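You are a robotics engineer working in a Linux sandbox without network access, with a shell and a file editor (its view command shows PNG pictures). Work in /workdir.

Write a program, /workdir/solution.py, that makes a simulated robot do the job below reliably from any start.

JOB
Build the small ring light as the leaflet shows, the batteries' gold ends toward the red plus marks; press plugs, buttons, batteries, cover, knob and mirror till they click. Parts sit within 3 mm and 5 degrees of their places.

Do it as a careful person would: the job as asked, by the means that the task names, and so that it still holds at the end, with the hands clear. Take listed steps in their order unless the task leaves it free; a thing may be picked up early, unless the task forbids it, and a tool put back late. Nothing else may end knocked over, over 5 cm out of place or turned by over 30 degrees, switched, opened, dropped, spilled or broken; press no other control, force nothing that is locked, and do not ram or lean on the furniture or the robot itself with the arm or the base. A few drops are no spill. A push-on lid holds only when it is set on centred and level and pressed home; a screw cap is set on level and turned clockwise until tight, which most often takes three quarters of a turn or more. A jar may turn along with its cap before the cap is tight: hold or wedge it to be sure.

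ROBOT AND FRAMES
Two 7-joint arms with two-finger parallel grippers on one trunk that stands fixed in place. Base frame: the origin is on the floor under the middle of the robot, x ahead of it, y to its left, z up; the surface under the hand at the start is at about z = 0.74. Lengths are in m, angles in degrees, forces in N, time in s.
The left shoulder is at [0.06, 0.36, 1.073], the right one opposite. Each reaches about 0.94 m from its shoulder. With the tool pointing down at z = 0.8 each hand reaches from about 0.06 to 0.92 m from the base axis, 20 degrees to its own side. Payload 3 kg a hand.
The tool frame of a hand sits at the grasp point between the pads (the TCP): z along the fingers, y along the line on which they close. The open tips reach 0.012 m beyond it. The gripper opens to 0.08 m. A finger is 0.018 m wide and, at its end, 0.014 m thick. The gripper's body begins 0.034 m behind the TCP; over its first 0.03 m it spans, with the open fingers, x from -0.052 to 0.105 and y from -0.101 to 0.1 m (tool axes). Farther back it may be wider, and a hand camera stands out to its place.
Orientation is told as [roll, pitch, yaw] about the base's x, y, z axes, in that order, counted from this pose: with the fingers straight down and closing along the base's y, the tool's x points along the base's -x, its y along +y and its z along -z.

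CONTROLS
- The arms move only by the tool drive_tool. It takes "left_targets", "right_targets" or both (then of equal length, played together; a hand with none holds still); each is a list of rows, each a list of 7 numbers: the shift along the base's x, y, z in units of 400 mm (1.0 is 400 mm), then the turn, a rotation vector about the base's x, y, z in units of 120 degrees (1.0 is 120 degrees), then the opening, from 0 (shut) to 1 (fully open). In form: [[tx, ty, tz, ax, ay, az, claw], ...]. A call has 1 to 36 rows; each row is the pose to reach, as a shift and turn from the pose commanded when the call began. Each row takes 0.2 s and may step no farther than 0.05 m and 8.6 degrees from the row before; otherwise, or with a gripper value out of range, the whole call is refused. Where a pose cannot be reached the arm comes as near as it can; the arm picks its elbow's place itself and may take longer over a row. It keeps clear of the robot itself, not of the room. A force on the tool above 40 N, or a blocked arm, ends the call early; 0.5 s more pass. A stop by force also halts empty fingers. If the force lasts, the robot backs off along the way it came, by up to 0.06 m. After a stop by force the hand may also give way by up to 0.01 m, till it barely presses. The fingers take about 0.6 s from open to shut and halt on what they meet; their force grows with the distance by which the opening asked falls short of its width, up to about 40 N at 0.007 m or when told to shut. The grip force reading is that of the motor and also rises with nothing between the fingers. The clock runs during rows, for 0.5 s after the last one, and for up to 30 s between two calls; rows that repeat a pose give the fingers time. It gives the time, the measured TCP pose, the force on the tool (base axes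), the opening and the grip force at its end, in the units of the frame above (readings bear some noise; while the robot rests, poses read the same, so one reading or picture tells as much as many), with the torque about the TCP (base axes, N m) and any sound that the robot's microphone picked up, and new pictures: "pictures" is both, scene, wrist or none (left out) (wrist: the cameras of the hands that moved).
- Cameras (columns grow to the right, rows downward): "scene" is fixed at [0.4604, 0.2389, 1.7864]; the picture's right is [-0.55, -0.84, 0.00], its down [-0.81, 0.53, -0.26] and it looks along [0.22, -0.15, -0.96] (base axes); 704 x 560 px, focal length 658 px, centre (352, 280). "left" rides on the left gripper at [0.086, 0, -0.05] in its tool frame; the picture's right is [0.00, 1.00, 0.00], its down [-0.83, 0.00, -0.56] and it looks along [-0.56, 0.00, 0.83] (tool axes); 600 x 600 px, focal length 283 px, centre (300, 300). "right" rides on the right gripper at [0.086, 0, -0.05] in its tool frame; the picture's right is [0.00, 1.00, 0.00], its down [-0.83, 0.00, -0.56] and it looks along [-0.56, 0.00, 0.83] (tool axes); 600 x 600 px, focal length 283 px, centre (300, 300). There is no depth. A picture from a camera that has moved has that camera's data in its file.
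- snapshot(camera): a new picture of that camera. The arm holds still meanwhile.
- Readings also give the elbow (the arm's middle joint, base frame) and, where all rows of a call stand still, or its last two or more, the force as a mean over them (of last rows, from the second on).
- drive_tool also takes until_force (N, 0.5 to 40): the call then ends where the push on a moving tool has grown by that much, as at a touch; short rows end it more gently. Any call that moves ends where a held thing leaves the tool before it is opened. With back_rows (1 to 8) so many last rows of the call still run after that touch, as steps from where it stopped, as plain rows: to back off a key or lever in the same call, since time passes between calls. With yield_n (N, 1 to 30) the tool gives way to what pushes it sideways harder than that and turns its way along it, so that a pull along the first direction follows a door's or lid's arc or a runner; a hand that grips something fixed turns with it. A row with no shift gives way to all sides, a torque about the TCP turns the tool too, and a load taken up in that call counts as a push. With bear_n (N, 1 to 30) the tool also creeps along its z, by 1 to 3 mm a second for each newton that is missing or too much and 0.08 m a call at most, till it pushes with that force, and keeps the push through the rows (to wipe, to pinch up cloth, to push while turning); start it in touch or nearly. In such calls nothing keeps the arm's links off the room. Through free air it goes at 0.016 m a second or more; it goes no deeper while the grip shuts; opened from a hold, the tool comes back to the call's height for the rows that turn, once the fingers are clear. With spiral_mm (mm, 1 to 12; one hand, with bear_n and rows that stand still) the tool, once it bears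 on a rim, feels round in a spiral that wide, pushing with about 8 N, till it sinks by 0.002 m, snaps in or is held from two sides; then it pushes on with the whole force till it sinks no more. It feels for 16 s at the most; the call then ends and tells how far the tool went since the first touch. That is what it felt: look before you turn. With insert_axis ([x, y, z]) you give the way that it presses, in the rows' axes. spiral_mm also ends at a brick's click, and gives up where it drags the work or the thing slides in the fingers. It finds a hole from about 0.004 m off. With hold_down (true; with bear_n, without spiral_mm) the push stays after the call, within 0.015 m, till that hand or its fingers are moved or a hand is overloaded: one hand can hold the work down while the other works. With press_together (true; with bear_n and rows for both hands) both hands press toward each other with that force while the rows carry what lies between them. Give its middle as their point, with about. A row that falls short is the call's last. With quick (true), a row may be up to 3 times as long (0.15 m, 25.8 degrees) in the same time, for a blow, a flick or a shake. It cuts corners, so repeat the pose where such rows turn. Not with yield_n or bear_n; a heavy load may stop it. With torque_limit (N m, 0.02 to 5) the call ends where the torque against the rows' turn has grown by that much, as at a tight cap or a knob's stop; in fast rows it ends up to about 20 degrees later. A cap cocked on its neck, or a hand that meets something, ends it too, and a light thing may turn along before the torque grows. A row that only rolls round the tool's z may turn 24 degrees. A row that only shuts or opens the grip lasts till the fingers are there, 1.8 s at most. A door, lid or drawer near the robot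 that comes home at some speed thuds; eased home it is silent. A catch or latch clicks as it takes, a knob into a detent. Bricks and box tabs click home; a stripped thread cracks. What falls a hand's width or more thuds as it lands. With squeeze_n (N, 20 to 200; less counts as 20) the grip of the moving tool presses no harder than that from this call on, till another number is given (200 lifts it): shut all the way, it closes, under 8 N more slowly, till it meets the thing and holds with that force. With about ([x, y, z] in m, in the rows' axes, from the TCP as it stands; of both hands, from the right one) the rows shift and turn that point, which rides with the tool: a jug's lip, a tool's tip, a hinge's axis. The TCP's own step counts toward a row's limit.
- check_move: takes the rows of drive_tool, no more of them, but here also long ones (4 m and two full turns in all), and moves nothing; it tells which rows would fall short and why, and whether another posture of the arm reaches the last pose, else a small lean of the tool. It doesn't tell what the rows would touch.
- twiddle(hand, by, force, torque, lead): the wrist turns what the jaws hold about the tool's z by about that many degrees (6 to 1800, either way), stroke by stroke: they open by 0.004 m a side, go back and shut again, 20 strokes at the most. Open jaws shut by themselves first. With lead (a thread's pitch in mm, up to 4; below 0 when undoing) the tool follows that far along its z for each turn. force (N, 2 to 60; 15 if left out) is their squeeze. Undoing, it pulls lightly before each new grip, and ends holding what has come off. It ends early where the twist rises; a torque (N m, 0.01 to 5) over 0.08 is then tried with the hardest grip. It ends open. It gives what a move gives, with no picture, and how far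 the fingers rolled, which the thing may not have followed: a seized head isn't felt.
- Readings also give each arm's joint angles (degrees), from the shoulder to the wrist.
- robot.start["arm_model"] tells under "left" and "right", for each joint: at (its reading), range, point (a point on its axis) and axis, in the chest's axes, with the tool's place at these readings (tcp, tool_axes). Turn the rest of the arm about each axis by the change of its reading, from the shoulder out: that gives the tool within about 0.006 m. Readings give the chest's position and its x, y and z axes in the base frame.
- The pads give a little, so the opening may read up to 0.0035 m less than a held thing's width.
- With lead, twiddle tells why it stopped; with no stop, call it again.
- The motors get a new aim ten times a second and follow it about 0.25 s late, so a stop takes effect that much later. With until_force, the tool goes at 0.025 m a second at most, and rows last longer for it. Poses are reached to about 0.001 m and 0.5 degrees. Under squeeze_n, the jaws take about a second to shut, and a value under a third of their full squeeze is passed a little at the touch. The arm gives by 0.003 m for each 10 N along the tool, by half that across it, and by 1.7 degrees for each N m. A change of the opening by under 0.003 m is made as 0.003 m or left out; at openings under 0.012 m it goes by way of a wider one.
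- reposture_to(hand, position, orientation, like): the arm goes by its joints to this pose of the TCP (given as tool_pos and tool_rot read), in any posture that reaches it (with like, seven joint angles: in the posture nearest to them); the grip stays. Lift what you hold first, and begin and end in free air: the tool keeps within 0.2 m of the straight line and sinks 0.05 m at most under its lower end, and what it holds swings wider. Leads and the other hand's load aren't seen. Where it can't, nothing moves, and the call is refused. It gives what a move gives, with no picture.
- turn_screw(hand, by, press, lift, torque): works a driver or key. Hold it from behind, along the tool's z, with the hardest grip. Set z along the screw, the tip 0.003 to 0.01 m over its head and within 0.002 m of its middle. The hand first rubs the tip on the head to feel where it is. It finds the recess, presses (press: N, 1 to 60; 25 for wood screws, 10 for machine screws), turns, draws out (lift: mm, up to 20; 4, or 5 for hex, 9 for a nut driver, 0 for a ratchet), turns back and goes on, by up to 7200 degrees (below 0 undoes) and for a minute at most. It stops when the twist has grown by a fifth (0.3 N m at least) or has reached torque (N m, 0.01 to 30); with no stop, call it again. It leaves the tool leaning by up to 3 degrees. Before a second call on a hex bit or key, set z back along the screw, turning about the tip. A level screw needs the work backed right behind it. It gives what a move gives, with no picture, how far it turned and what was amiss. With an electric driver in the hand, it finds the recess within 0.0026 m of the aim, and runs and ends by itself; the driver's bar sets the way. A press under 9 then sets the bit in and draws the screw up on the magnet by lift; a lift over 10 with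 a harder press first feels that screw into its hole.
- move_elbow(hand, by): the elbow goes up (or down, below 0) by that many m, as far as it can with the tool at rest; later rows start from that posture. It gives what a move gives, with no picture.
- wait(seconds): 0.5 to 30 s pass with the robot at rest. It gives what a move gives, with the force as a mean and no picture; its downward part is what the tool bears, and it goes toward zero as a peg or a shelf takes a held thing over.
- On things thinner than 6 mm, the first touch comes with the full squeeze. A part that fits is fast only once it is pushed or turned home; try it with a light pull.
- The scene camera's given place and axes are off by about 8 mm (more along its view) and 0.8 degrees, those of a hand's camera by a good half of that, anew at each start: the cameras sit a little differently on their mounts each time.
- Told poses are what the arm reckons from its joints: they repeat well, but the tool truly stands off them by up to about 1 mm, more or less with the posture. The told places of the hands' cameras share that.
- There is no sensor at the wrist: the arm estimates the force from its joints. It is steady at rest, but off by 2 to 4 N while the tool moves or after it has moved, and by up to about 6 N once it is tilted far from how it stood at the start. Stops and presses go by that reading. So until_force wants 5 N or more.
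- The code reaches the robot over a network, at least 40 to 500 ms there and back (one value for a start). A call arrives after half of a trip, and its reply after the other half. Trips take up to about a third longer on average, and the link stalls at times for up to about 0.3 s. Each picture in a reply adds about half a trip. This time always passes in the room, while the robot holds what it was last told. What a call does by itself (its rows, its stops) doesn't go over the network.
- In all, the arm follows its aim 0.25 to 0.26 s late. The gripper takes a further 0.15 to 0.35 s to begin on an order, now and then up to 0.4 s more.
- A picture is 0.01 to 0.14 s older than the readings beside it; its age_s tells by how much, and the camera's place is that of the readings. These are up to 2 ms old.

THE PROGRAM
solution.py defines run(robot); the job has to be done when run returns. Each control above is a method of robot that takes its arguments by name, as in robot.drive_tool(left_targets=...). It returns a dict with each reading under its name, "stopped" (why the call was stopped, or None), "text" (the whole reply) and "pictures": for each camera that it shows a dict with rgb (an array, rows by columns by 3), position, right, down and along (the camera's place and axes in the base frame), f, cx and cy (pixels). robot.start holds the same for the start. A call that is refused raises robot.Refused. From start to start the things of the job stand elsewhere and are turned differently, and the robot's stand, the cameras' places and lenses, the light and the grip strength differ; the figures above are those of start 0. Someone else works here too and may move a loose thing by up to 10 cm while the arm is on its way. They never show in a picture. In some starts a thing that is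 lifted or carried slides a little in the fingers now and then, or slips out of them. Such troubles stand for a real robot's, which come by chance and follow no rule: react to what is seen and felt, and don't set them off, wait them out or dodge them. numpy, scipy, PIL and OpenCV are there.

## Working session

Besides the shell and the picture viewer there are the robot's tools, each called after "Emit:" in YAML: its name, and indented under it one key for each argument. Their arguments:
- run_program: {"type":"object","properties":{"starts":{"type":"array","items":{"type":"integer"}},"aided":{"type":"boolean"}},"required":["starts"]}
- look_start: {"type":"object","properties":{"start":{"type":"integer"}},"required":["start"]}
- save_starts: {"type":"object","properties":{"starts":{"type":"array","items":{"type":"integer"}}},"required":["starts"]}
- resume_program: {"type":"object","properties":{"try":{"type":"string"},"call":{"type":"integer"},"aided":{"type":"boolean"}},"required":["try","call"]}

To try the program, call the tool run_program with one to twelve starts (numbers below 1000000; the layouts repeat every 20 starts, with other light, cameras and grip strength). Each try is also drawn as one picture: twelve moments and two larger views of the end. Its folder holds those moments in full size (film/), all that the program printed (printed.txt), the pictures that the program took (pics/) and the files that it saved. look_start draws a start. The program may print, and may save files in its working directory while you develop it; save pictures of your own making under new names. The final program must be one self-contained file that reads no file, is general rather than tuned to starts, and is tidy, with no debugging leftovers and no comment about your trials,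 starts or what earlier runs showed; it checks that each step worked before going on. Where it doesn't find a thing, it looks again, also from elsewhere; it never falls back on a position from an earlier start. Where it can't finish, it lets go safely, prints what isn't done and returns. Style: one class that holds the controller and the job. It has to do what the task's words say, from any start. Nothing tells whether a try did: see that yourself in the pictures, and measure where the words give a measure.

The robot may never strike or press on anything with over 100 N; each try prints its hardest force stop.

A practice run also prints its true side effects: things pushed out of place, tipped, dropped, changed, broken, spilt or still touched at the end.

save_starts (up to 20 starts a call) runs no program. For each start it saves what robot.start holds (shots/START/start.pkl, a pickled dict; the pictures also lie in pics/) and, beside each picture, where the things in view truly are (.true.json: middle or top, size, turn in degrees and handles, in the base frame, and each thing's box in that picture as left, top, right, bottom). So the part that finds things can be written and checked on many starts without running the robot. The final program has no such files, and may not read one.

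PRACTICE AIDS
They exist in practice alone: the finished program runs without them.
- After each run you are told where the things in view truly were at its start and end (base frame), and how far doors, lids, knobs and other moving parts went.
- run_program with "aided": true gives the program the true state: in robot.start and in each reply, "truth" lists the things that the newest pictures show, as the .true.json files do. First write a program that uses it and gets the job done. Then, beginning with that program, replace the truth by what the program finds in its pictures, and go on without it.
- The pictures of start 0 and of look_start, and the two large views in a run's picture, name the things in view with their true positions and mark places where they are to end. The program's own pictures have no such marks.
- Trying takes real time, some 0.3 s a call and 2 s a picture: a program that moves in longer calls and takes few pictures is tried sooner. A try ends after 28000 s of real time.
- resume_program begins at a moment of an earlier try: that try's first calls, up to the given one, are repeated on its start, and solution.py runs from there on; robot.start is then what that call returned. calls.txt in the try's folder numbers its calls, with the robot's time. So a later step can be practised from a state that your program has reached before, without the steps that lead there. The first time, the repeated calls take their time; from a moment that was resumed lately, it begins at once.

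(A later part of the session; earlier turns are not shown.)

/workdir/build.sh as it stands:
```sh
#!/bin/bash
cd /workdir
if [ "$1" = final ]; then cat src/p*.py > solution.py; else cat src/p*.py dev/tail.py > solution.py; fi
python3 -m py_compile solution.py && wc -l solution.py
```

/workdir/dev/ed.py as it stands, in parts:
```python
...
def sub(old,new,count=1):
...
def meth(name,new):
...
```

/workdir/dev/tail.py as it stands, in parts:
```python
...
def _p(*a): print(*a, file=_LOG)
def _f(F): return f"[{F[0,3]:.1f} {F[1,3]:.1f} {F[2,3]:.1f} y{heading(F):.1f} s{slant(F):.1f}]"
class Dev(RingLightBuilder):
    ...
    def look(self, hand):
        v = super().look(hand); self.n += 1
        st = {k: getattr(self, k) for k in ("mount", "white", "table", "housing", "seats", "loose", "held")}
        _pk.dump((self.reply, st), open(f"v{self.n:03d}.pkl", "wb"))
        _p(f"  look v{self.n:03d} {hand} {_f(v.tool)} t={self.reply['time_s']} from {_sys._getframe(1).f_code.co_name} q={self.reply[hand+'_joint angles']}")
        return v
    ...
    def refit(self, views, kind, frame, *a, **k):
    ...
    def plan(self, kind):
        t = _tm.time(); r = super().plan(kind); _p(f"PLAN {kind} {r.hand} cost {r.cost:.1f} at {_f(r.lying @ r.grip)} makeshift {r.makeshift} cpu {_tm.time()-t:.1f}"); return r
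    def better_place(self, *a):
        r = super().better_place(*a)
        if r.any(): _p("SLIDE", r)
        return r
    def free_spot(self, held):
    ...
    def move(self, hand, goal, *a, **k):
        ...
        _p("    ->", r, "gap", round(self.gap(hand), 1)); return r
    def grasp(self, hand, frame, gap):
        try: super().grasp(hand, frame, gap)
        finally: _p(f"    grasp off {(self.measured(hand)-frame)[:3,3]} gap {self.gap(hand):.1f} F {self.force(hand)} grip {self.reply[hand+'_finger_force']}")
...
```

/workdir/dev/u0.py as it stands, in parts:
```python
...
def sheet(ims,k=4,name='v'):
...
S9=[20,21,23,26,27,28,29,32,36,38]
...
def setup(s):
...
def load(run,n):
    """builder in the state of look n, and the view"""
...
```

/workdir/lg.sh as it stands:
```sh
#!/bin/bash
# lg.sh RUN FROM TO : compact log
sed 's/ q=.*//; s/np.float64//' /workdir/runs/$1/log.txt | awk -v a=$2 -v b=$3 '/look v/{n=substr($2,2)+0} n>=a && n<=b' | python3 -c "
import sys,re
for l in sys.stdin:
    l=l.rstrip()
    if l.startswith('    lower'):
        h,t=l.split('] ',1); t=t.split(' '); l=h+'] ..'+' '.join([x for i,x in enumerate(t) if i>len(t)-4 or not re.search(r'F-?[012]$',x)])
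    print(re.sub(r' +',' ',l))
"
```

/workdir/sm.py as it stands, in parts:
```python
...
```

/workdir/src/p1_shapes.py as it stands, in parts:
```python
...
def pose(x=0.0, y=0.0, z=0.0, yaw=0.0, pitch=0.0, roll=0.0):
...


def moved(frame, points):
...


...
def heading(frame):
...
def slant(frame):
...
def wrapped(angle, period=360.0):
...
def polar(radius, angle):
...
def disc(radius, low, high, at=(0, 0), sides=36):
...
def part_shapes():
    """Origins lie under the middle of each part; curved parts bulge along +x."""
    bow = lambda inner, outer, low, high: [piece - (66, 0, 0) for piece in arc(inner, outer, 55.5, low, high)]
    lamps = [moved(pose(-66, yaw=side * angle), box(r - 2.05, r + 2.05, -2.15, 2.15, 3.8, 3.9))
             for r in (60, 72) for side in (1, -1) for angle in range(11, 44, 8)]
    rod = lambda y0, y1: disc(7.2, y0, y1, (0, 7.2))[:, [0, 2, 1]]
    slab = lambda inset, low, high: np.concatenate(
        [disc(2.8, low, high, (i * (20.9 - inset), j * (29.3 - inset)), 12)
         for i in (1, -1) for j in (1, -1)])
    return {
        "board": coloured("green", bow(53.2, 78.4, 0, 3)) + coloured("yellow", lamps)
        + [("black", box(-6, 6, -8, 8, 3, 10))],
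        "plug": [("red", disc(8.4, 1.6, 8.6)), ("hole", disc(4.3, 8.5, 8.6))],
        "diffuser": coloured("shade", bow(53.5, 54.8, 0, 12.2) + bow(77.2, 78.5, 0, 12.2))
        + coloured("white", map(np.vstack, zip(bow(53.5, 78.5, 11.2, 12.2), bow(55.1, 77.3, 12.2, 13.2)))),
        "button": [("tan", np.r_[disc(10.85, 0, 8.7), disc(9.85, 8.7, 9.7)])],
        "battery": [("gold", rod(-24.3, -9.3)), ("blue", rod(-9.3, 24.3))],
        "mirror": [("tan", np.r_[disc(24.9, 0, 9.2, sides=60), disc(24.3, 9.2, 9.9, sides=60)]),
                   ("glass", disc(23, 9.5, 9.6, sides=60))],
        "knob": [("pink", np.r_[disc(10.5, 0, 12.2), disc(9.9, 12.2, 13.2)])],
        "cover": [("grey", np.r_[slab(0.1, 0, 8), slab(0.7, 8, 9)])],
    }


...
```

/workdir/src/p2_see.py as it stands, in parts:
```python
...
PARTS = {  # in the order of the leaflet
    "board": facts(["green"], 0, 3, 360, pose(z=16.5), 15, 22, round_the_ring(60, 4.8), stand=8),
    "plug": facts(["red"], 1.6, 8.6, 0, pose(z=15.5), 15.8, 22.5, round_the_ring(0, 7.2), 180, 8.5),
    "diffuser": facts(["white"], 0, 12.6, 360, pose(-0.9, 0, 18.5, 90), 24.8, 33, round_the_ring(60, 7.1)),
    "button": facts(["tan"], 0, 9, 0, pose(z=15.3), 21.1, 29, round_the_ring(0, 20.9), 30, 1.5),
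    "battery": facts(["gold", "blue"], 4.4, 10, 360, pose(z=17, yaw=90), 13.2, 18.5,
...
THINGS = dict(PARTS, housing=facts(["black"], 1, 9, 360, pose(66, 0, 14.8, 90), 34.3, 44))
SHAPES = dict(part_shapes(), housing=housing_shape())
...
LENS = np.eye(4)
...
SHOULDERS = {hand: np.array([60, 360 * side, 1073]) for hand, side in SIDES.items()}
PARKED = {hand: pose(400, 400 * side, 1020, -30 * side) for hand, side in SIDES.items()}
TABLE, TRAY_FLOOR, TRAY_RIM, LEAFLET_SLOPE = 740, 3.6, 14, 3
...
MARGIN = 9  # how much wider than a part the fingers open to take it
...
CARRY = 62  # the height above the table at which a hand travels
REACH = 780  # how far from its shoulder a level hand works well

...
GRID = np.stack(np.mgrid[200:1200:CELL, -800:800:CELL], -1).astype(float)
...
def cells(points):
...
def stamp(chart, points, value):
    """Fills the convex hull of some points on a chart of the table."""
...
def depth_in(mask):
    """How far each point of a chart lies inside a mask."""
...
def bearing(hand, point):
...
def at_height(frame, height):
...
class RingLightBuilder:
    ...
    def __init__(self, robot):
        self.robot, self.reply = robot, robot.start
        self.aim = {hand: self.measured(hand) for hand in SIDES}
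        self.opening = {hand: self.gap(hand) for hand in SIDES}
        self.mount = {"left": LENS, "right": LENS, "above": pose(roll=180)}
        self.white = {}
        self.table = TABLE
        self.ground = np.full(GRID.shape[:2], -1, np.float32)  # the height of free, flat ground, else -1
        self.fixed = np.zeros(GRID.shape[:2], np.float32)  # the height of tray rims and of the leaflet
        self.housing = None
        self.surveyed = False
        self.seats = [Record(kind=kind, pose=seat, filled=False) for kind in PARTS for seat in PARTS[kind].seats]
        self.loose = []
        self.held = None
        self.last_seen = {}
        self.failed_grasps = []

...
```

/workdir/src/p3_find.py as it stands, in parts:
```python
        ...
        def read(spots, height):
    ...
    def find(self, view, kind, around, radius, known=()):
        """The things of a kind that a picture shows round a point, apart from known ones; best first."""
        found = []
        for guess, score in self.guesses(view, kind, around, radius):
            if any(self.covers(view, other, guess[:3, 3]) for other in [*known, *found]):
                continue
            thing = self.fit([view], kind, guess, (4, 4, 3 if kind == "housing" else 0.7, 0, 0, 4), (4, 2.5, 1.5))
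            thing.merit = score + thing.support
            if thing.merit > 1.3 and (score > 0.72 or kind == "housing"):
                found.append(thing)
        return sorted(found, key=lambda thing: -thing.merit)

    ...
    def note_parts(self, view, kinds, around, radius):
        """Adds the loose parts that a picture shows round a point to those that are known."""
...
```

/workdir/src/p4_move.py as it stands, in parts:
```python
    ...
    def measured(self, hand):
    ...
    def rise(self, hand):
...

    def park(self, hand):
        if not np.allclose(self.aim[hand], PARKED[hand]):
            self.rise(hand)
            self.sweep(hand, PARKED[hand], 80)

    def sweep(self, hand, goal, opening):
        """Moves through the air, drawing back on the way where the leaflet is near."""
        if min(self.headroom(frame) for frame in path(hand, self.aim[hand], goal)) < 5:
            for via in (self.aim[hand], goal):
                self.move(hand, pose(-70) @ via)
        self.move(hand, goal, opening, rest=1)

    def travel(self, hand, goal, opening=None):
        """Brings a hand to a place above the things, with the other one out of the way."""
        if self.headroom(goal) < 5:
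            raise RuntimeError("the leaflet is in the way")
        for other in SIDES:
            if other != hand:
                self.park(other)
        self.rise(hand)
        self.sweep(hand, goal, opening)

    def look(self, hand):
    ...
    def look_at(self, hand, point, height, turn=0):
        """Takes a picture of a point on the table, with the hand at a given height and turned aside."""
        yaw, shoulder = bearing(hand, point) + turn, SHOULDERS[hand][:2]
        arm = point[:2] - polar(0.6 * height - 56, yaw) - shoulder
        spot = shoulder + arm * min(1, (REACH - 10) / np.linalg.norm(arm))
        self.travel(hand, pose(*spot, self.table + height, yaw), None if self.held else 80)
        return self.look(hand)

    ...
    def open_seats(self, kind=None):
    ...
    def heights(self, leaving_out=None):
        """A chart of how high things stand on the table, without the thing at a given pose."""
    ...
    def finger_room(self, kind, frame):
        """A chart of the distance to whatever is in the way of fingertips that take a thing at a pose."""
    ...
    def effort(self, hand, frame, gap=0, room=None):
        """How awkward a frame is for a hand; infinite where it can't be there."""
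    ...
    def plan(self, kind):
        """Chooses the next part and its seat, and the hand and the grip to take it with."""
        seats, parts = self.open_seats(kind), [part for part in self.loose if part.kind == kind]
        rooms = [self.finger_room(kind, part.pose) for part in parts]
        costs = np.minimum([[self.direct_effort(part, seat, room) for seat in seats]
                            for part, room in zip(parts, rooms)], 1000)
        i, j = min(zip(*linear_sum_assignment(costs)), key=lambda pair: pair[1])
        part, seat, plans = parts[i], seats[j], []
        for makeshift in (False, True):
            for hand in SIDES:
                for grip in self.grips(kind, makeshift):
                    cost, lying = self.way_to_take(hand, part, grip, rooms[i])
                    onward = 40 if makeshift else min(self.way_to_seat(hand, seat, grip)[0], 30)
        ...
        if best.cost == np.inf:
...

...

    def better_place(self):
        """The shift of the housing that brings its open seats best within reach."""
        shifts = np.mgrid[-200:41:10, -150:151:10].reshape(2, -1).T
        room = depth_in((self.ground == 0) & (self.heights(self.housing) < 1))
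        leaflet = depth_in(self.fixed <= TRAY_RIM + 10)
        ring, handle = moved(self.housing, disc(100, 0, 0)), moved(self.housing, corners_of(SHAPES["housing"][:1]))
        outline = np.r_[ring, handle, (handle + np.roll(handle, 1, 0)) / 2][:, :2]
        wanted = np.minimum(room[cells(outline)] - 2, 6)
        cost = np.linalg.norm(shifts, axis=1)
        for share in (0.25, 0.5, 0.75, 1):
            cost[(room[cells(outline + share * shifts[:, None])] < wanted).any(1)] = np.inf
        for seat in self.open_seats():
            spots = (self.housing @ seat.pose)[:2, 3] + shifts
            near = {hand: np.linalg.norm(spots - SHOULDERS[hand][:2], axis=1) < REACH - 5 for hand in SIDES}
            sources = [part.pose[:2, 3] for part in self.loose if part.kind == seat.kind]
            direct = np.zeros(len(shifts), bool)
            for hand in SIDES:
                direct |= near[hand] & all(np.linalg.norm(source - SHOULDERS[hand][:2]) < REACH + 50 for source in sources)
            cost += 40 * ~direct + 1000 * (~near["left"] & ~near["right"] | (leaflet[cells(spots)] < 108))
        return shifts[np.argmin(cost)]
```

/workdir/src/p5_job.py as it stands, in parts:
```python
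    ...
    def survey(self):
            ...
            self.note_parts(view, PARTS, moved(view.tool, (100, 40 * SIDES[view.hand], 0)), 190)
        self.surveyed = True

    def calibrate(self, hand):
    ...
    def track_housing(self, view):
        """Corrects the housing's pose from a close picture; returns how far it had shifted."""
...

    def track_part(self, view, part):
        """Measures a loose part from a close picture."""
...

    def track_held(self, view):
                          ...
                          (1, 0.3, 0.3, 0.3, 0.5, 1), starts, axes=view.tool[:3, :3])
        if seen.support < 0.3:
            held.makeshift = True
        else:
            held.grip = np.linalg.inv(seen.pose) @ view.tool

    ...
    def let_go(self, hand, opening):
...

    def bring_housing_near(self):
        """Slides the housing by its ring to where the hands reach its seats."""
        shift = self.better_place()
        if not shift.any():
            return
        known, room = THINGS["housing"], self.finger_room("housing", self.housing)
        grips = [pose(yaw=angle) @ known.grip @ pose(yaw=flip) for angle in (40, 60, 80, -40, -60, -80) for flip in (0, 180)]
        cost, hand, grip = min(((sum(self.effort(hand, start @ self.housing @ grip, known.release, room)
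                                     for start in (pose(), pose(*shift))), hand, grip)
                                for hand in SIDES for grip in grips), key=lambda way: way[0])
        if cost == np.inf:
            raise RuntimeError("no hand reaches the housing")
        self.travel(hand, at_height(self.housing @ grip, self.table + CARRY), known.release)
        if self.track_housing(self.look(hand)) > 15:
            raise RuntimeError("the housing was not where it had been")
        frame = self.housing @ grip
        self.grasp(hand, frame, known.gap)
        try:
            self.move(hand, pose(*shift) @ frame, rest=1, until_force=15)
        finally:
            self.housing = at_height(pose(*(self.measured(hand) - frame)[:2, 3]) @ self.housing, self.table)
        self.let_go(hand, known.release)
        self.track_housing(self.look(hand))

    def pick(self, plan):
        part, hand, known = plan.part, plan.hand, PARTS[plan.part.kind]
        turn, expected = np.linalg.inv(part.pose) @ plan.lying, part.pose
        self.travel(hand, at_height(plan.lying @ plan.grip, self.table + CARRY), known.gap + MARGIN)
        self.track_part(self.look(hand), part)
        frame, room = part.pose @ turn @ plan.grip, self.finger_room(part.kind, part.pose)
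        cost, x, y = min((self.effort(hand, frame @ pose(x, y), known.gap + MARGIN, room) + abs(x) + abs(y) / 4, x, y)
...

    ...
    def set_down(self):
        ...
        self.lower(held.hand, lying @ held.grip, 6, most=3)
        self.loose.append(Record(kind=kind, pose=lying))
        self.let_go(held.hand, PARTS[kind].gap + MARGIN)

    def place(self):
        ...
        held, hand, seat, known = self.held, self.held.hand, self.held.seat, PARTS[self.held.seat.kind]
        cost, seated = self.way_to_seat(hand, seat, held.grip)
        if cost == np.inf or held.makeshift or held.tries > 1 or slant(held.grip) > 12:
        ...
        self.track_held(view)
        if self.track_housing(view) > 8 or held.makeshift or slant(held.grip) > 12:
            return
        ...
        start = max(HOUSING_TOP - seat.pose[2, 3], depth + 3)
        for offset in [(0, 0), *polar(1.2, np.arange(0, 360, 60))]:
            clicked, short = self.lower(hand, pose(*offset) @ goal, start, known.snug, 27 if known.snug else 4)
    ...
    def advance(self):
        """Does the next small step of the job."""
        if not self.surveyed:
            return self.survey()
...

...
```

```bash
cd /workdir/dev; python3 - <<'E'
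from ed import *
sub('[("red", disc(8.4, 1.6, 8.6)), ("hole", disc(4.3, 8.5, 8.6))]','[("red", disc(8.2, 1.5, 8.7)), ("hole", disc(4.3, 8.6, 8.7))]')
sub('np.r_[disc(10.85, 0, 8.7), disc(9.85, 8.7, 9.7)]','np.r_[disc(10.85, 0, 8.3), disc(9.85, 8.3, 9.7)]')
sub('np.r_[disc(10.5, 0, 12.2), disc(9.9, 12.2, 13.2)]','np.r_[disc(10.6, 0, 12), disc(9.9, 12, 13.2)]')
sub('np.r_[disc(24.9, 0, 9.2, sides=60), disc(24.3, 9.2, 9.9, sides=60)]','np.r_[disc(24.7, 0.2, 9.5, sides=60), disc(24.3, 9.5, 10, sides=60)]')
sub('disc(23, 9.5, 9.6, sides=60)','disc(22.7, 9.5, 9.6, sides=60)')
sub('disc(7.2, y0, y1, (0, 7.2))','disc(7.1, y0, y1, (0, 7.2))')
sub('[("gold", rod(-24.3, -9.3)), ("blue", rod(-9.3, 24.3))]','[("gold", rod(-24.2, -9.3)), ("blue", rod(-9.3, 24.5))]')

sub('PARKED = {hand: pose(400, 400 * side, 1020, -30 * side) for hand, side in SIDES.items()}',
    'PARKED = {hand: pose(410, 340 * side, 1020) for hand, side in SIDES.items()}\nPARKED_JOINTS = [3, -30, 0, 153, 0, 57, 3]')
meth('park','''
    def park(self, hand):
        """Draws a hand back, with the elbow straight above the arm and so clear of any wall."""
        if np.linalg.norm(self.aim[hand] - PARKED[hand]) < 3:
            return
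        self.rise(hand)
        self.move(hand, at_height(pose(-30) @ self.aim[hand], max(self.aim[hand][2, 3], self.table + 170)))
        try:
            self.reply = self.robot.reposture_to(hand=hand, position=(PARKED[hand][:3, 3] / 1000).tolist(),
                                                 orientation=[0, 0, 0], like=PARKED_JOINTS)
            self.aim[hand] = self.measured(hand)
        except self.robot.Refused:
            self.sweep(hand, PARKED[hand], 80)

    def swivel(self, hand):
        """How far an elbow stands out to the side of its arm."""
        elbow = np.multiply(self.reply[hand + "_elbow"], 1000) - SHOULDERS[hand]
        return abs(elbow[:2] @ polar(1, bearing(hand, self.aim[hand][:3, 3]) + 90))
''')
sub('''            if other != hand:
                self.park(other)
''','''            if other != hand:
                self.park(other)
        if self.swivel(hand) > 65 and not self.held:
            self.park(hand)
''')
sub('''        i, j = min(zip(*linear_sum_assignment(costs)), key=lambda pair: pair[1])''','''        i, j = min(zip(*linear_sum_assignment(costs)), key=lambda pair: costs[pair])''')

meth('better_place','''
    def better_place(self):
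        """The pose of the housing that brings its open seats best within reach, with little sliding."""
        shifts = np.mgrid[-200:41:10, -150:151:10].reshape(2, -1).T
        turns = np.unique([0] + [turn for turn in (-24, -12, 12, 24)
                                 if abs(wrapped(heading(self.housing) + turn - self.first_heading)) < 26])
        slides = np.array([(*shift, turn) for turn in turns for shift in shifts])

        def spots(points, share=1):
            x, y = (np.asarray(points) @ self.housing[:3, :3].T)[:, :2].T
            angle = np.degrees(np.arctan2(y, x)) + share * slides[:, 2:]
            return polar(np.hypot(x, y), angle) + self.housing[:2, 3] + share * slides[:, None, :2]

        moving = slides.any(1)
        cost = 60 * moving + np.linalg.norm(slides * (1, 1, 2), axis=1)
        handle = np.array([(x, y, 0) for x in (-176, -145, -115) for y in (-37, 37)])
        for ground, radius, wanted in ((self.heights(self.housing) < 1, 100, 8), (self.ground == 0, 82, 4)):
            room, outline = depth_in(ground), np.r_[disc(radius, 0, 0)[:36], handle]
            wanted = np.minimum(room[cells(moved(self.housing, outline))] - 2, wanted)
            for share in (0.25, 0.5, 0.75, 1):
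                cost[(room[cells(spots(outline, share))] < wanted).any(1)] = np.inf
        for seat in self.open_seats():
            near, direct = np.zeros((2, len(slides)), bool)
            for shoulder in SHOULDERS.values():
                within = np.linalg.norm(spots([seat.pose[:3, 3]])[:, 0] - shoulder[:2], axis=1) < REACH - 10 * moving
                near |= within
                direct |= within & all(np.linalg.norm(part.pose[:2, 3] - shoulder[:2]) < REACH + 50
                                       for part in self.loose if part.kind == seat.kind)
            cost += 50 * ~direct + 1000 * ~near
        seats = self.open_seats(self.open_seats()[0].kind)
        for x, y, turn in slides[np.argsort(cost)[:min(np.isfinite(cost).sum(), 500)]]:
            housing = pose(x, y) @ self.housing @ pose(yaw=turn)
            if all(any(self.way_to_seat(hand, seat, grip, housing)[0] < np.inf
                       for hand in SIDES for grip in self.grips(seat.kind)) for seat in seats):
                return housing
        return self.housing
''')
meth('way_to_seat','''
    def way_to_seat(self, hand, seat, grip, housing=None):
        """The least effort for filling a seat with a grip, and the part's pose on the housing."""
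        housing = self.housing if housing is None else housing
        poses = [seat.pose @ pose(yaw=turn) for turn in range(0, 360, PARTS[seat.kind].turn)]
        return min(((self.effort(hand, housing @ seated @ grip), seated) for seated in poses), key=lambda way: way[0])
''')
sub('REACH = 780  # how far from its shoulder a level hand works well','REACH = 785  # how far from its shoulder a level hand works')
sub('(REACH - 10) / np.linalg.norm(arm)','(REACH - 15) / np.linalg.norm(arm)')
sub('''        self.housing = None
        self.surveyed = False
''','''        self.housing = None
        self.first_heading = None  # that of the housing, once the table has been surveyed
''')
sub('        self.surveyed = True\n','        self.first_heading = heading(self.housing)\n')
sub('if not self.surveyed:','if self.first_heading is None:')
meth('bring_housing_near','''
    def bring_housing_near(self):
        """Slides the housing by its ring to where the hands reach its seats."""
        goal = self.better_place()
        if np.allclose(goal, self.housing):
            return
        known, room = THINGS["housing"], self.finger_room("housing", self.housing)
        grips = [pose(yaw=side * angle) @ known.grip @ pose(yaw=flip)
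                 for angle in (40, 60, 80, 100) for side in (1, -1) for flip in (0, 180)]
        cost, hand, grip = min(((self.effort(hand, self.housing @ grip, known.release, room)
                                 + self.effort(hand, goal @ grip), hand, grip) for hand in SIDES for grip in grips),
                               key=lambda way: way[0])
        if cost == np.inf:
            raise RuntimeError("no hand reaches the housing")
        self.travel(hand, at_height(self.housing @ grip, self.table + CARRY), known.release)
        if self.track_housing(self.look(hand)) > 15:
            raise RuntimeError("the housing was not where it had been")
        self.grasp(hand, self.housing @ grip, known.gap)
        try:
            self.move(hand, at_height(goal @ grip, self.aim[hand][2, 3]), rest=1, until_force=15)
        finally:
            frame = self.measured(hand) @ np.linalg.inv(grip)
            self.housing = pose(*frame[:2, 3], self.table, heading(frame))
        self.let_go(hand, known.release)
        self.track_housing(self.look(hand))
''')
meth('track_part','''
    def track_part(self, views, part):
        """Measures a loose part from close pictures; it may lie higher or lower along its line of sight."""
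        axes, long = part.pose[:3, :3], PARTS[part.kind].period > 0
        starts = [np.r_[part.sight @ axes * rise, 0, 0, 0] for rise in (0, -7, 7, 14, 21)]
        if part.kind in ("board", "diffuser"):
            starts += [(66 * (np.cos(a) - 1), 66 * np.sin(a), 0, 0, 0, np.degrees(a)) for a in (0.14, -0.14)]
        seen = self.refit(views, part.kind, part.pose, (8, 8, 10, 5 * long, 5 * long, 6), (4, 4, 0.6, 0, 0, 4),
                          starts, axes=axes)
        self.last_seen[part.kind] = part.pose[:2, 3]
        if seen.support < 0.5:
            self.loose = [other for other in self.loose if other is not part]
            self.note_parts(views[-1], [part.kind], part.pose[:3, 3], 120)
            raise RuntimeError(f"the {part.kind} was not where it had been")
        part.pose = seen.pose
''')
sub('''            thing.merit = score + thing.support
''','''            sight = (view.tool @ self.mount[view.hand] - guess)[:3, 3]
            thing.merit, thing.sight = score + thing.support, sight / sight[2]
''')
sub('self.loose.append(Record(kind=kind, pose=lying))','self.loose.append(Record(kind=kind, pose=lying, sight=np.array([0, 0, 1])))')
sub('''        self.travel(hand, at_height(plan.lying @ plan.grip, self.table + CARRY), known.gap + MARGIN)
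        self.track_part(self.look(hand), part)
''','''        above, views = at_height(plan.lying @ plan.grip, self.table + CARRY), []
        aside = min((pose(-8) @ above @ pose(y=y) for y in (45, -45)), key=lambda frame: self.effort(hand, frame))
        for frame in (aside, above):
            self.travel(hand, frame, known.gap + MARGIN)
            views.append(self.look(hand))
        self.track_part(views, part)
''')
sub('''        if seen.support < 0.3:
            held.makeshift = True
        else:
            held.grip''','''        if seen.support > 0.35:
            held.grip''')
sub('if self.track_housing(view) > 8 or held.makeshift or slant(held.grip) > 12:','if self.track_housing(view) > 8 or slant(held.grip) > 12:')
sub('for offset in [(0, 0), *polar(1.2, np.arange(0, 360, 60))]:','for offset in [(0, 0), *polar(0.4 + 0.7 * held.tries, np.arange(0, 360, 60) + 30 * held.tries)]:')
s=open('tail.py').read()
s=s.replace('''        if r.any(): _p("SLIDE", r)''','''        if not np.allclose(r, self.housing): _p("SLIDE", _f(self.housing), _f(r))''')
s=s.replace('''"seats", "loose", "held")}''','''"seats", "loose", "held", "first_heading")}''')
s=s.replace('''    def grasp(''','''    def park(self, hand):
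        t = self.reply["time_s"]; w = self.swivel(hand); super().park(hand)
        if self.reply["time_s"] > t: _p(f"    park {hand} swivel {w:.0f} -> {self.swivel(hand):.0f} q={self.reply[hand+'_joint angles']}")
    def grasp(''')
open('tail.py','w').write(s)
E
cat > u14.py <<'E'
exec(open('u0.py').read())
ims=[]
for s in S9:
    b=setup(s); b.__dict__.update(pickle.load(open(f'../tmp/state{s}.pkl','rb'))); b.first_heading=heading(b.housing); t=time.time(); o=[]
    im=np.zeros((*GRID.shape[:2],3),np.uint8); im[b.ground==0]=(200,200,200); im[b.ground>0]=(100,200,100); im[b.fixed>4]=(0,0,120); im[b.fixed>50]=(0,0,250); im[b.heights()>b.fixed]=(255,0,0)
    for step in range(40):
        if not b.open_seats(): break
        k=b.open_seats()[0].kind; H=b.better_place()
        if not np.allclose(H,b.housing):
            o.append(f'SL{(H-b.housing)[:2,3].round().astype(int)}{wrapped(heading(H)-heading(b.housing)):.0f}'); b.housing=H
            for _,pc in SHAPES['housing']: stamp(im,moved(H,pc),(255,0,255))
        try:
            p=b.plan(k); b.loose=[q for q in b.loose if q is not p.part]; o.append(f'{k[:3]}{p.hand[0].upper()}{p.cost:.0f}')
            if p.makeshift or b.way_to_seat(p.hand,p.seat,p.grip)[0]==np.inf:
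                F=b.free_spot(Record(hand=p.hand,seat=p.seat,grip=p.grip)); b.loose.append(Record(kind=k,pose=F)); o[-1]+='>'
                for _,pc in SHAPES[k]: stamp(im,moved(F,pc),(0,160,255))
            else: p.seat.filled=True
        except (RuntimeError,ValueError) as e: o.append(k[:3]+'XX'); break
    print(s,*o,round(time.time()-t))
    ims.append(cv2.resize(im[::-1,::-1][100:400,50:750],None,fx=.7,fy=.7,interpolation=3))
sheet(ims,3)
E
export OMP_NUM_THREADS=1 OPENBLAS_NUM_THREADS=1; python3 u14.py
```

```text
20 SL[-80 -50]-12 boaL1 boaL1 boaL2 pluL0 pluL1 pluL1 difR2 difR3 difR32> difL1 butR1 butL1 butL2 batL2 batL2 mirL1 knoL0 covR2 11
21 boaL1 boaL1 boaL2 pluL0 pluL1 pluL1 difR2 difR2 difR5 butR0 butR1 butR1 batL1 batL2 mirR1 knoL0 covR1 3
23 SL[-90 -10]24 boaL0 boaL2 boaL3 pluL0 pluL1 pluL1 difR1 difR2 difR5 butR0 butR0 butR1 batL2 batL2 mirR0 knoL2 covR0 2
26 SL[-30   0]0 boaL1 boaL1 boaL2 pluL1 pluL1 pluL1 difL3 difR31> difL1 difR33> difL1 butL0 butL0 butL40> butL0 batL2 batL2 mirL0 knoL0 covL2 14
27 SL[-70  30]24 boaL1 boaL2 boaL40> boaL1 pluL1 pluL1 pluL2 difR1 difR2 difR6 butR0 butR0 butR40> butL0 batL1 batL1 mirR0 knoL1 covR30> covL1 6
28 boaL1 boaL1 boaL2 pluL0 pluL0 pluL1 difR1 difR3 difR5 butR0 butR0 butR1 batL1 batL2 mirR1 knoL0 covR1 3
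29 boaL1 boaL1 boaL2 pluL1 pluL1 pluL1 difR31> difL1 difR31> difL2 difR34> difL2 butL1 butL3 butR30> butL0 batL2 batL2 mirL2 knoL0 covR3 24
32 boaL0 boaL1 boaL2 pluL0 pluL0 pluL1 difR2 difR3 difR4 butR0 butR1 butL1 batL2 batL2 mirR1 knoL0 covR1 3
36 SL[-80   0]0 boaL0 boaL1 boaL2 pluL1 pluL1 pluL1 difR2 difR2 difR5 butR0 butR0 butR1 batL2 batL2 mirR0 knoL1 covR1 3
38 boaL1 boaL1 boaL2 pluL0 pluL0 pluL1 difL2 difL3 difR34> difL1 butL0 butL0 butL0 batL2 batL2 mirL1 knoL0 covR2 10
```

```bash
cd /workdir; ./build.sh
```

```text
1195 solution.py
```

Emit:
run_program:
  starts: [46,47,56,42]

```text
start 46: the program ran to its end; ended at 781 s after 596 calls; force stops 0; side effects: none; picture: runs/014_start46/film.png
truly, at the start (base frame, m): ring light housing middle [0.732, 0.197, 0.753], turned -98.0 degrees; curved lamp board middle [0.796, 0.504, 0.757], turned -104.0 degrees; curved diffuser middle [0.787, -0.108, 0.75], turned -90.0 degrees; curved lamp board middle [0.74, 0.518, 0.757], turned -104.0 degrees; curved diffuser middle [0.729, -0.108, 0.75], turned -90.0 degrees; curved lamp board middle [0.684, 0.532, 0.757], turned -104.0 degrees; curved diffuser middle [0.671, -0.107, 0.75], turned -90.0 degrees; link plug middle [0.765, 0.377, 0.748], turned -104.0 degrees; lock button middle [0.789, 0.022, 0.749], turned -90.0 degrees; link plug middle [0.715, 0.39, 0.748], turned -104.0 degrees; lock button middle [0.734, 0.022, 0.749], turned -90.0 degrees; link plug middle [0.665, 0.403, 0.748], turned -104.0 degrees; lock button middle [0.679, 0.023, 0.749], turned -90.0 degrees; blue battery middle [0.618, 0.583, 0.755], turned -104.0 degrees; blue battery middle [0.597, 0.501, 0.755], turned -104.0 degrees; battery cover middle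 [0.603, -0.14, 0.749], turned -90.0 degrees
truly, at the end (base frame, m): ring light housing middle [0.695, 0.197, 0.753], turned -98.0 degrees; curved diffuser middle [0.688, 0.198, 0.754], turned 82.0 degrees; curved diffuser middle [0.762, 0.141, 0.754], turned -158.0 degrees; curved diffuser middle [0.774, 0.233, 0.754], turned -38.0 degrees; link plug middle [0.701, 0.139, 0.753], turned -56.0 degrees; lock button middle [0.807, 0.182, 0.766], turned -68.0 degrees; link plug middle [0.807, 0.182, 0.753], turned -117.0 degrees; lock button middle [0.716, 0.252, 0.766], turned -68.0 degrees; link plug middle [0.716, 0.252, 0.752], turned -173.0 degrees; lock button middle [0.701, 0.139, 0.766], turned -68.0 degrees; blue battery middle [0.639, 0.205, 0.757], turned -98.0 degrees; blue battery middle [0.621, 0.207, 0.757], turned -98.0 degrees; battery cover middle [0.63, 0.206, 0.764], turned -98.0 degrees; dimmer knob middle [0.587, 0.212, 0.757], turned -112.0 degrees; small round mirror middle [0.741, 0.191, 0.757], turned -68.0 degrees; left ring light part tray middle [0.696, 0.486, 0.746], turned -104.0 degrees
T: the left hand did not arrive: stopped in row 3 (left hand): the force 
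The ring light is built.

start 47: the program ran to its end; ended at 1063 s after 739 calls; force stops 0; side effects: none; picture: runs/014_start47/film.png
truly, at the start (base frame, m): ring light housing middle [0.758, -0.039, 0.753], turned 97.0 degrees; curved lamp board middle [0.846, 0.295, 0.757], turned -106.0 degrees; curved diffuser middle [0.836, -0.387, 0.75], turned -95.0 degrees; curved lamp board middle [0.79, 0.311, 0.757], turned -106.0 degrees; curved diffuser middle [0.778, -0.382, 0.75], turned -95.0 degrees; curved lamp board middle [0.734, 0.327, 0.757], turned -106.0 degrees; curved diffuser middle [0.72, -0.377, 0.75], turned -95.0 degrees; link plug middle [0.811, 0.17, 0.748], turned -106.0 degrees; lock button middle [0.849, -0.257, 0.749], turned -95.0 degrees; link plug middle [0.761, 0.184, 0.748], turned -106.0 degrees; lock button middle [0.794, -0.253, 0.749], turned -95.0 degrees; link plug middle [0.712, 0.198, 0.748], turned -106.0 degrees; lock button middle [0.739, -0.248, 0.749], turned -95.0 degrees; blue battery middle [0.67, 0.38, 0.755], turned -106.0 degrees; blue battery middle [0.647, 0.298, 0.755], turned -106.0 degrees; battery cover middle [0.651, -0.405, 0.749], turned -95.0 degrees
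truly, at the end (base frame, m): ring light housing middle [0.677, 0.008, 0.753], turned 121.0 degrees; curved diffuser middle [0.59, 0.01, 0.754], turned 61.0 degrees; curved diffuser middle [0.683, 0.012, 0.754], turned -59.0 degrees; curved diffuser middle [0.638, -0.07, 0.754], turned -179.0 degrees; link plug middle [0.58, -0.05, 0.753], turned -99.0 degrees; lock button middle [0.635, 0.05, 0.766], turned -48.0 degrees; lock button middle [0.695, -0.048, 0.766], turned -79.0 degrees; lock button middle [0.58, -0.05, 0.766], turned -79.0 degrees; blue battery middle [0.725, 0.037, 0.757], turned 121.0 degrees; blue battery middle [0.74, 0.047, 0.757], turned 121.0 degrees; battery cover middle [0.733, 0.042, 0.764], turned -59.0 degrees; dimmer knob middle [0.77, 0.065, 0.757], turned -69.0 degrees; small round mirror middle [0.637, -0.016, 0.757], turned -64.0 degrees; right ring light part tray middle [0.747, -0.337, 0.746], turned -95.0 degrees; left ring light part tray middle [0.745, 0.281, 0.746], turned -106.0 degrees
T: the pictures of the housing do not agree
T: the pictures of the housing do not agree
T: the pictures of the housing do not agree
T: the pictures of the housing do not agree
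T: the pictures of the housing do not agree
T: the right hand did not arrive: stopped in row 3 (right hand): the forc
T: a finger landed on something
T: a finger landed on something
T: a finger landed on something
T: a finger landed on something
T: a finger landed on something
T: the knob was not where it had been
The ring light is built.

start 56: the program ran to its end; ended at 849 s after 554 calls; force stops 0; side effects: none; picture: runs/014_start56/film.png
truly, at the start (base frame, m): ring light housing middle [0.733, 0.025, 0.753], turned 95.0 degrees; curved lamp board middle [0.759, 0.376, 0.757], turned -84.0 degrees; curved diffuser middle [0.768, -0.272, 0.75], turned -88.0 degrees; curved lamp board middle [0.701, 0.37, 0.757], turned -84.0 degrees; curved diffuser middle [0.71, -0.274, 0.75], turned -88.0 degrees; curved lamp board middle [0.644, 0.363, 0.757], turned -84.0 degrees; curved diffuser middle [0.652, -0.276, 0.75], turned -88.0 degrees; link plug middle [0.775, 0.247, 0.748], turned -84.0 degrees; lock button middle [0.765, -0.142, 0.749], turned -88.0 degrees; link plug middle [0.724, 0.242, 0.748], turned -84.0 degrees; lock button middle [0.71, -0.144, 0.749], turned -88.0 degrees; link plug middle [0.672, 0.236, 0.748], turned -84.0 degrees; lock button middle [0.655, -0.146, 0.749], turned -88.0 degrees; blue battery middle [0.564, 0.388, 0.755], turned -84.0 degrees; blue battery middle [0.574, 0.303, 0.755], turned -84.0 degrees; battery cover middle [0.586, -0.311, 0.749], turned -88.0 degrees
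truly, at the end (base frame, m): ring light housing middle [0.648, 0.028, 0.753], turned 96.0 degrees; curved diffuser middle [0.57, 0.067, 0.754], turned 35.0 degrees; curved diffuser middle [0.655, 0.028, 0.754], turned -84.0 degrees; curved lamp board middle [0.57, 0.067, 0.75], turned 35.0 degrees; curved diffuser middle [0.58, -0.027, 0.754], turned 156.0 degrees; lock button middle [0.641, -0.031, 0.766], turned -66.0 degrees; link plug middle [0.629, 0.083, 0.753], turned 177.0 degrees; lock button middle [0.536, 0.016, 0.766], turned -67.0 degrees; lock button middle [0.629, 0.083, 0.766], turned -66.0 degrees; blue battery middle [0.722, 0.036, 0.757], turned 95.0 degrees; blue battery middle [0.704, 0.034, 0.757], turned 96.0 degrees; battery cover middle [0.713, 0.035, 0.764], turned -84.0 degrees; dimmer knob middle [0.757, 0.039, 0.757], turned -63.0 degrees; small round mirror middle [0.602, 0.023, 0.757], turned -67.0 degrees; left ring light part tray middle [0.671, 0.324, 0.746], turned -84.0 degrees; right ring light part tray middle [0.673, -0.233, 0.746], turned -88.0 degrees
T: the right hand did not arrive: stopped in row 3 (right hand): the forc
T: the left hand did not arrive: stopped in row 3 (left hand): the force 
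The ring light is built.

start 42: the program ran to its end; ended at 742 s after 537 calls; force stops 0; side effects: none; picture: runs/014_start42/film.png
truly, at the start (base frame, m): ring light housing middle [0.668, 0.068, 0.753], turned -96.0 degrees; curved lamp board middle [0.722, 0.378, 0.757], turned -92.0 degrees; curved diffuser middle [0.725, -0.277, 0.75], turned -97.0 degrees; curved lamp board middle [0.664, 0.38, 0.757], turned -92.0 degrees; curved diffuser middle [0.668, -0.27, 0.75], turned -97.0 degrees; curved lamp board middle [0.607, 0.383, 0.757], turned -92.0 degrees; curved diffuser middle [0.61, -0.264, 0.75], turned -97.0 degrees; link plug middle [0.719, 0.248, 0.748], turned -92.0 degrees; lock button middle [0.743, -0.149, 0.749], turned -97.0 degrees; link plug middle [0.667, 0.25, 0.748], turned -92.0 degrees; lock button middle [0.688, -0.142, 0.749], turned -97.0 degrees; link plug middle [0.615, 0.252, 0.748], turned -92.0 degrees; lock button middle [0.634, -0.135, 0.749], turned -97.0 degrees; blue battery middle [0.532, 0.419, 0.755], turned -92.0 degrees; blue battery middle [0.528, 0.334, 0.755], turned -92.0 degrees; battery cover middle [0.54, -0.288, 0.749], turned -97.0 degrees
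truly, at the end (base frame, m): ring light housing middle [0.601, 0.039, 0.753], turned -96.0 degrees; curved diffuser middle [0.679, 0.078, 0.754], turned -36.0 degrees; curved diffuser middle [0.594, 0.04, 0.754], turned 84.0 degrees; curved diffuser middle [0.669, -0.016, 0.754], turned -156.0 degrees; link plug middle [0.62, 0.095, 0.752], turned -143.0 degrees; lock button middle [0.713, 0.027, 0.766], turned -88.0 degrees; link plug middle [0.713, 0.027, 0.753], turned -82.0 degrees; lock button middle [0.608, -0.019, 0.766], turned -88.0 degrees; link plug middle [0.608, -0.019, 0.752], turned -43.0 degrees; lock button middle [0.62, 0.095, 0.766], turned -58.0 degrees; battery cover middle [0.536, 0.046, 0.764], turned -96.0 degrees; dimmer knob middle [0.492, 0.051, 0.757], turned -83.0 degrees; small round mirror middle [0.647, 0.034, 0.757], turned -91.0 degrees; left ring light part tray middle [0.63, 0.34, 0.746], turned -92.0 degrees; right ring light part tray middle [0.638, -0.225, 0.746], turned -97.0 degrees
T: the plug was not where it had been
The ring light is built.
```

```bash
cd /workdir; python3 sm.py 014; grep -h -B3 -A3 "stopped in row" runs/014_*/log.txt | sed 's/ q=.*//' | cut -c1-260 | head -50
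```

```text
014_start42 SLIDE boarL. boarL. boarL. plugL* plugL* plugL <36:the plug was not where it had been advance>p> plugL* diffR. diffR. diffR. buttR* buttR* buttR* battL* battL.* mirrR* knobL* coveR*
014_start46 SLIDE <15:the left hand did not arrive: stopped in row> SLIDE boarL. boarL. boarL. plugL* plugL* plugL* diffL. diffRs. diffL. diffRs. diffL. buttL* buttL* buttLs. buttL* battL* battL.* mirrL* knobL* coveL*
014_start47 <8:the pictures of the housing do not agree adv> <16:the pictures of the housing do not agree adv> <24:the pictures of the housing do not agree adv> <32:the pictures of the housing do not agree adv> <40:the pictures of the housing do not agree adv> SLIDE <55:the right hand did not arrive: stopped in ro> SLIDE boarL. boarL. boarL <67:a finger landed on something advance>pick>gr> boarL <69:a finger landed on something advance>pick>gr> boarL <71:a finger landed on something advance>pick>gr> boarL <73:a finger landed on something advance>pick>gr> boarL <75:a finger landed on something advance>pick>gr> boarLs. boarL. plugL* plugL* plugL* diffR. diffR. diffR. buttR* buttR* buttRs. buttL..* battL* battL.* mirrR* knobL <126:the knob was not where it had been advance>p> knobL* coveR*
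014_start56 SLIDE <15:the right hand did not arrive: stopped in ro> SLIDE <16:the left hand did not arrive: stopped in row> SLIDE boarL. boarL. boarL. plugL* plugL* plugL* diffR. diffR. diffR. buttR* buttR* buttR* battL* battL.* mirrR* knobL* coveR*
  look v015 left [757.2 127.4 802.5 y-18.1 s0.3] t=71.4 from bring_housing_near
    refit housing in track_housing [778.0 189.8 740.7 y-8.0 s0.0] step [-0.2   0.06  0.13 -0.   -0.    0.04] sup 0.79
    grasp off [-0.21 -0.09  5.11] gap 44.0 F [-2.  -0.8  1.8] grip 0.0
TROUBLE the left hand did not arrive: stopped in row 3 (left hand): the force on the tool changed by as much as was asked; the commanded pose now lies on the row's line, as far along as the tool got advance>bring_housing_near>grasp>grasp>move>move
SLIDE [778.0 189.8 740.7 y-8.0 s0.0] [748.0 189.8 740.7 y-8.0 s0.0]
  look v016 left [799.0 252.9 802.4 y-18.0 s0.3] t=78.4 from bring_housing_near
    refit housing in track_housing [778.5 189.8 740.8 y-8.0 s0.0] step [ 0.49 -0.07  0.21 -0.   -0.    0.05] sup 0.87
--
  look v055 right [731.4 -107.3 802.7 y17.6 s0.3] t=266.0 from bring_housing_near
    refit housing in track_housing [711.8 -44.8 740.4 y-172.7 s0.0] step [ 0.12 -0.27  0.2  -0.   -0.   -0.09] sup 0.81
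    grasp off [ 0.68 -0.27  5.18] gap 44.1 F [-0.3  0.2  0.1] grip 0.0
TROUBLE the right hand did not arrive: stopped in row 3 (right hand): the force on the tool changed by as much as was asked; the commanded pose now lies on the row's line, as far along as the tool got advance>bring_housing_near>grasp>grasp>move>move
SLIDE [711.8 -44.8 740.4 y-172.7 s0.0] [641.8 -14.8 740.4 y-148.7 s0.0]
  look v056 right [709.3 -111.1 802.1 y-2.6 s0.4] t=273.4 from bring_housing_near
    refit housing in track_housing [711.7 -44.8 740.3 y-172.8 s0.0] step [-0.11  0.06  0.12 -0.    0.   -0.09] sup 0.82
--
  look v015 right [703.8 -43.0 802.2 y15.0 s0.3] t=83.3 from bring_housing_near
    refit housing in track_housing [687.5 19.9 739.4 y-175.2 s0.0] step [ 0.57 -1.23 -0.48 -0.   -0.   -0.1 ] sup 0.83
    grasp off [0.27 0.34 5.12] gap 44.1 F [0.6 0.7 0.6] grip 0.1
TROUBLE the right hand did not arrive: stopped in row 3 (right hand): the force on the tool changed by as much as was asked; the commanded pose now lies on the row's line, as far along as the tool got advance>bring_housing_near>grasp>grasp>move>move
SLIDE [687.5 19.9 739.4 y-175.2 s0.0] [607.5 29.9 739.4 y-175.2 s0.0]
    park right swivel 30 -> 7
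  look v016 left [693.6 86.3 802.3 y-5.2 s0.3] t=96.7 from bring_housing_near
    refit housing in track_housing [687.0 21.3 740.1 y-175.1 s0.0] step [-0.52  1.46  0.2  -0.   -0.    0.05] sup 0.86
    grasp off [0.1  0.15 5.04] gap 44.1 F [0.5 0.4 3.1] grip 0.1
TROUBLE the left hand did not arrive: stopped in row 3 (left hand): the force on the tool changed by as much as was asked; the commanded pose now lies on the row's line, as far along as the tool got advance>bring_housing_near>grasp>grasp>move>move
SLIDE [687.0 21.3 740.1 y-175.1 s0.0] [607.0 21.3 740.1 y-175.1 s0.0]
  look v017 left [640.5 -25.4 801.7 y-45.0 s0.2] t=105.0 from bring_housing_near
    refit housing in track_housing [686.8 21.0 740.1 y-175.1 s0.0] step [-0.25 -0.27  0.2  -0.   -0.    0.06] sup 0.81
```

```bash
cd /workdir; grep -E "mount|TROUBLE the pic|find housing" runs/014_start47/log.txt | cut -c1-150 | head -30; grep -h "park" runs/014_*/log.txt | awk '{print $2,$4,$6}' | sort -k2 -n | tail -5;  grep -h "park" runs/014_*/log.txt | awk '{print $6}' | sort -n | tail -3
```

```text
    find housing [702.9 -46.0 741.3 y-172.2 s0.0] 1.78
    find housing [707.9 -56.9 747.0 y-170.3 s0.0] 1.34
  mount right [707.9 -56.9 740.0 y-170.3 s0.0] [711.7 -46.8 739.7 y-171.3 s0.0] 0.29
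TROUBLE the pictures of the housing do not agree advance>survey>calibrate
    find housing [702.6 -46.1 741.5 y-172.3 s0.0] 1.73
    find housing [707.9 -57.1 747.1 y-170.4 s0.0] 1.37
  mount right [707.9 -57.1 740.0 y-170.4 s0.0] [711.7 -46.5 739.8 y-171.5 s0.0] 0.36
TROUBLE the pictures of the housing do not agree advance>survey>calibrate
    find housing [703.2 -45.8 741.2 y-172.3 s0.0] 1.76
    find housing [707.9 -56.6 747.5 y-170.8 s0.0] 1.37
  mount right [707.9 -56.6 740.0 y-170.8 s0.0] [711.5 -45.7 740.0 y-172.2 s0.0] 0.43
TROUBLE the pictures of the housing do not agree advance>survey>calibrate
    find housing [703.4 -46.2 741.3 y-172.2 s0.0] 1.74
    find housing [707.9 -57.0 747.4 y-170.6 s0.0] 1.37
  mount right [707.9 -57.0 740.0 y-170.6 s0.0] [711.7 -47.0 739.6 y-171.4 s0.0] 0.34
TROUBLE the pictures of the housing do not agree advance>survey>calibrate
    find housing [702.8 -46.1 741.4 y-172.4 s0.0] 1.78
    find housing [707.9 -56.9 746.5 y-170.2 s0.0] 1.32
  mount right [707.9 -56.9 740.0 y-170.2 s0.0] [711.3 -45.6 740.2 y-172.2 s0.0] 0.43
TROUBLE the pictures of the housing do not agree advance>survey>calibrate
    find housing [702.7 -46.1 741.4 y-172.3 s0.0] 1.77
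  mount right [702.7 -46.1 740.0 y-172.3 s0.0] [711.7 -45.0 740.5 y-172.7 s0.0] 0.82
  mount left [711.7 -45.0 740.0 y-172.7 s0.0] [711.7 -44.6 740.2 y-172.6 s0.0] 0.82
left 101 14
left 103 14
left 105 11
right 111 12
left 133 11
14
14
15
```

```bash
cd /workdir; ./lg.sh 014_start47 65 79 | cut -c1-170 | grep -v "^ look"; cd dev; cat > w10.py <<'E'
exec(open('u0.py').read())
for run in sorted(glob.glob('/workdir/runs/01[124]_*')):
    fs=sorted(glob.glob(run+'/v*.pkl')); st=pickle.load(open(fs[-1],'rb'))[1]
    print(run[14:],*[np.r_[(st['mount'][h]-LENS)[:3,3],Rotation.from_matrix(st['mount'][h][:3,:3]@LENS[:3,:3].T).as_rotvec(degrees=True)].round(1) for h in SIDES])
E
python3 w10.py
```

```text
 fit housing [642.3 -15.1 740.1 y-148.9 s0.0] step [-0.02 0. -0.21 0. 0. -0.06] sup 0.77
 fit board [644.0 -81.4 744.9 y-89.0 s0.3] step [ 0.38 -0.33 0.01 -0.26 0.1 -0.13] sup 0.76
PLAN board left cost 40.2 at [854.8 283.9 767.2 y-24.1 s14.0] makeshift True cpu 0.0
 refit board in track_part [857.0 291.9 751.7 y-16.1 s0.0] step [-1.3 8.21 -0.01 -0. -0. 7.97] sup 0.93
 grasp off [ 0.41 -0.02 1.79] gap 25.1 F [-1.4 -0.1 4.6] grip 0.1
TROUBLE a finger landed on something advance>pick>grasp>grasp
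PLAN board left cost 65.1 at [857.0 291.9 767.2 y-16.1 s14.0] makeshift True cpu 0.0
 refit board in track_part [857.3 292.1 751.9 y-16.2 s0.0] step [ 0.27 0.28 0.19 -0. -0. -0.05] sup 0.93
 grasp off [0.58 0.49 1.7 ] gap 25.1 F [-2.1 -0.9 4.8] grip 0.1
TROUBLE a finger landed on something advance>pick>grasp>grasp
PLAN board left cost 90.1 at [857.3 292.1 767.4 y-16.2 s14.0] makeshift True cpu 0.0
 refit board in track_part [858.0 292.1 751.8 y-16.1 s0.0] step [ 0.61 0.19 -0.07 -0. -0. 0.11] sup 0.93
 grasp off [ 0.24 -0.12 1.77] gap 25.1 F [-2.1 -0.2 5. ] grip 0.1
TROUBLE a finger landed on something advance>pick>grasp>grasp
PLAN board left cost 115.1 at [858.0 292.1 767.3 y-16.1 s14.0] makeshift True cpu 0.1
 refit board in track_part [858.3 292.1 751.7 y-16.1 s0.0] step [ 0.33 0.05 -0.17 -0. -0. 0.02] sup 0.92
 grasp off [0.41 0.13 1.85] gap 24.9 F [-2.8 -1.6 4.9] grip 0.0
TROUBLE a finger landed on something advance>pick>grasp>grasp
PLAN board left cost 140.1 at [858.3 292.1 767.2 y-16.1 s14.0] makeshift True cpu 0.0
 refit board in track_part [858.5 292.1 751.9 y-16.1 s0.0] step [ 0.15 0.1 0.22 0. -0. -0.03] sup 0.92
 grasp off [0.43 0.27 1.63] gap 25.1 F [-1.8 -0.2 4.8] grip 0.1
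TROUBLE a finger landed on something advance>pick>grasp>grasp
PLAN board left cost 165.1 at [858.5 292.1 767.4 y-16.1 s14.0] makeshift True cpu 0.0
 refit board in track_part [859.1 292.0 752.0 y-16.1 s0.0] step [ 0.68 0.09 0.17 -0. -0. -0. ] sup 0.93
 grasp off [ 0.85 -0.03 1.76] gap 15.0 F [-0.7 -0.8 4.6] grip 37.3
SPOT [610.0 110.0 740.2 y-120.0 s0.0] cpu 2.8
 refit board in track_held [609.7 109.8 784.0 y-119.3 s0.4] step [-0.06 -0.01 -1.89 -0.02 0.11 0.67] sup 0.92
 lower [610.2 110.4 757.6 y-120.6 s14.1] ..-0.3(0.2,0.0)F1 -0.3(0.4,-0.1)F6 -0.3(0.1,0.4)F4
 -> (False, (-0.27352785531422796)) gap 15.0
PLAN board left cost 1.0 at [610.0 110.0 756.7 y60.0 s0.0] makeshift False cpu 0.0
 park left swivel 133 -> 11
011_start11 [ 2.2 -0.  -9.4  0.3  0.1  0. ] [ 2.3 -1.1 -0.6 -0.3 -0.1 -0.5]
011_start6 [-4.4  0.4  3.6 -0.2 -0.3 -0.2] [ 0.8 -0.3  6.5  0.1 -0.6  0.1]
012_start0 [-3.2  0.9 -4.7 -0.1  0.3 -0.1] [ 0.  -0.  -5.3 -0.  -0.4 -0.5]
012_start3 [-1.4 -2.3 -1.8  0.2  0.1 -0.2] [ 3.9  0.  -5.7 -0.3 -0.4 -0.3]
012_start6 [-4.4  0.3  3.8 -0.1 -0.2 -0.2] [ 0.9 -0.2  6.5  0.2 -0.6  0.1]
012_start7 [-6.7  0.5  8.5 -0.1 -0.3  0.5] [-5.7 -1.4  3.3 -0.3 -0.  -0. ]
014_start42 [ 0.4  0.7  3.7 -0.3 -0.4 -0.5] [-0.5  0.4 10.5 -0.3 -0.1  0. ]
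014_start46 [-5.2 -1.  10.3 -0.1 -0.5 -0.5] [-2.5 -2.9  3.1  0.1  0.2 -0.1]
014_start47 [-6.   3.3  5.1  0.3  0.  -0.3] [ 7.3  2.1 -8.3  0.3 -0.5 -0.5]
014_start56 [ -1.5   1.4 -11.3  -0.5  -0.    0.3] [-2.9  0.   5.7 -0.5 -0.2  0.7]
```

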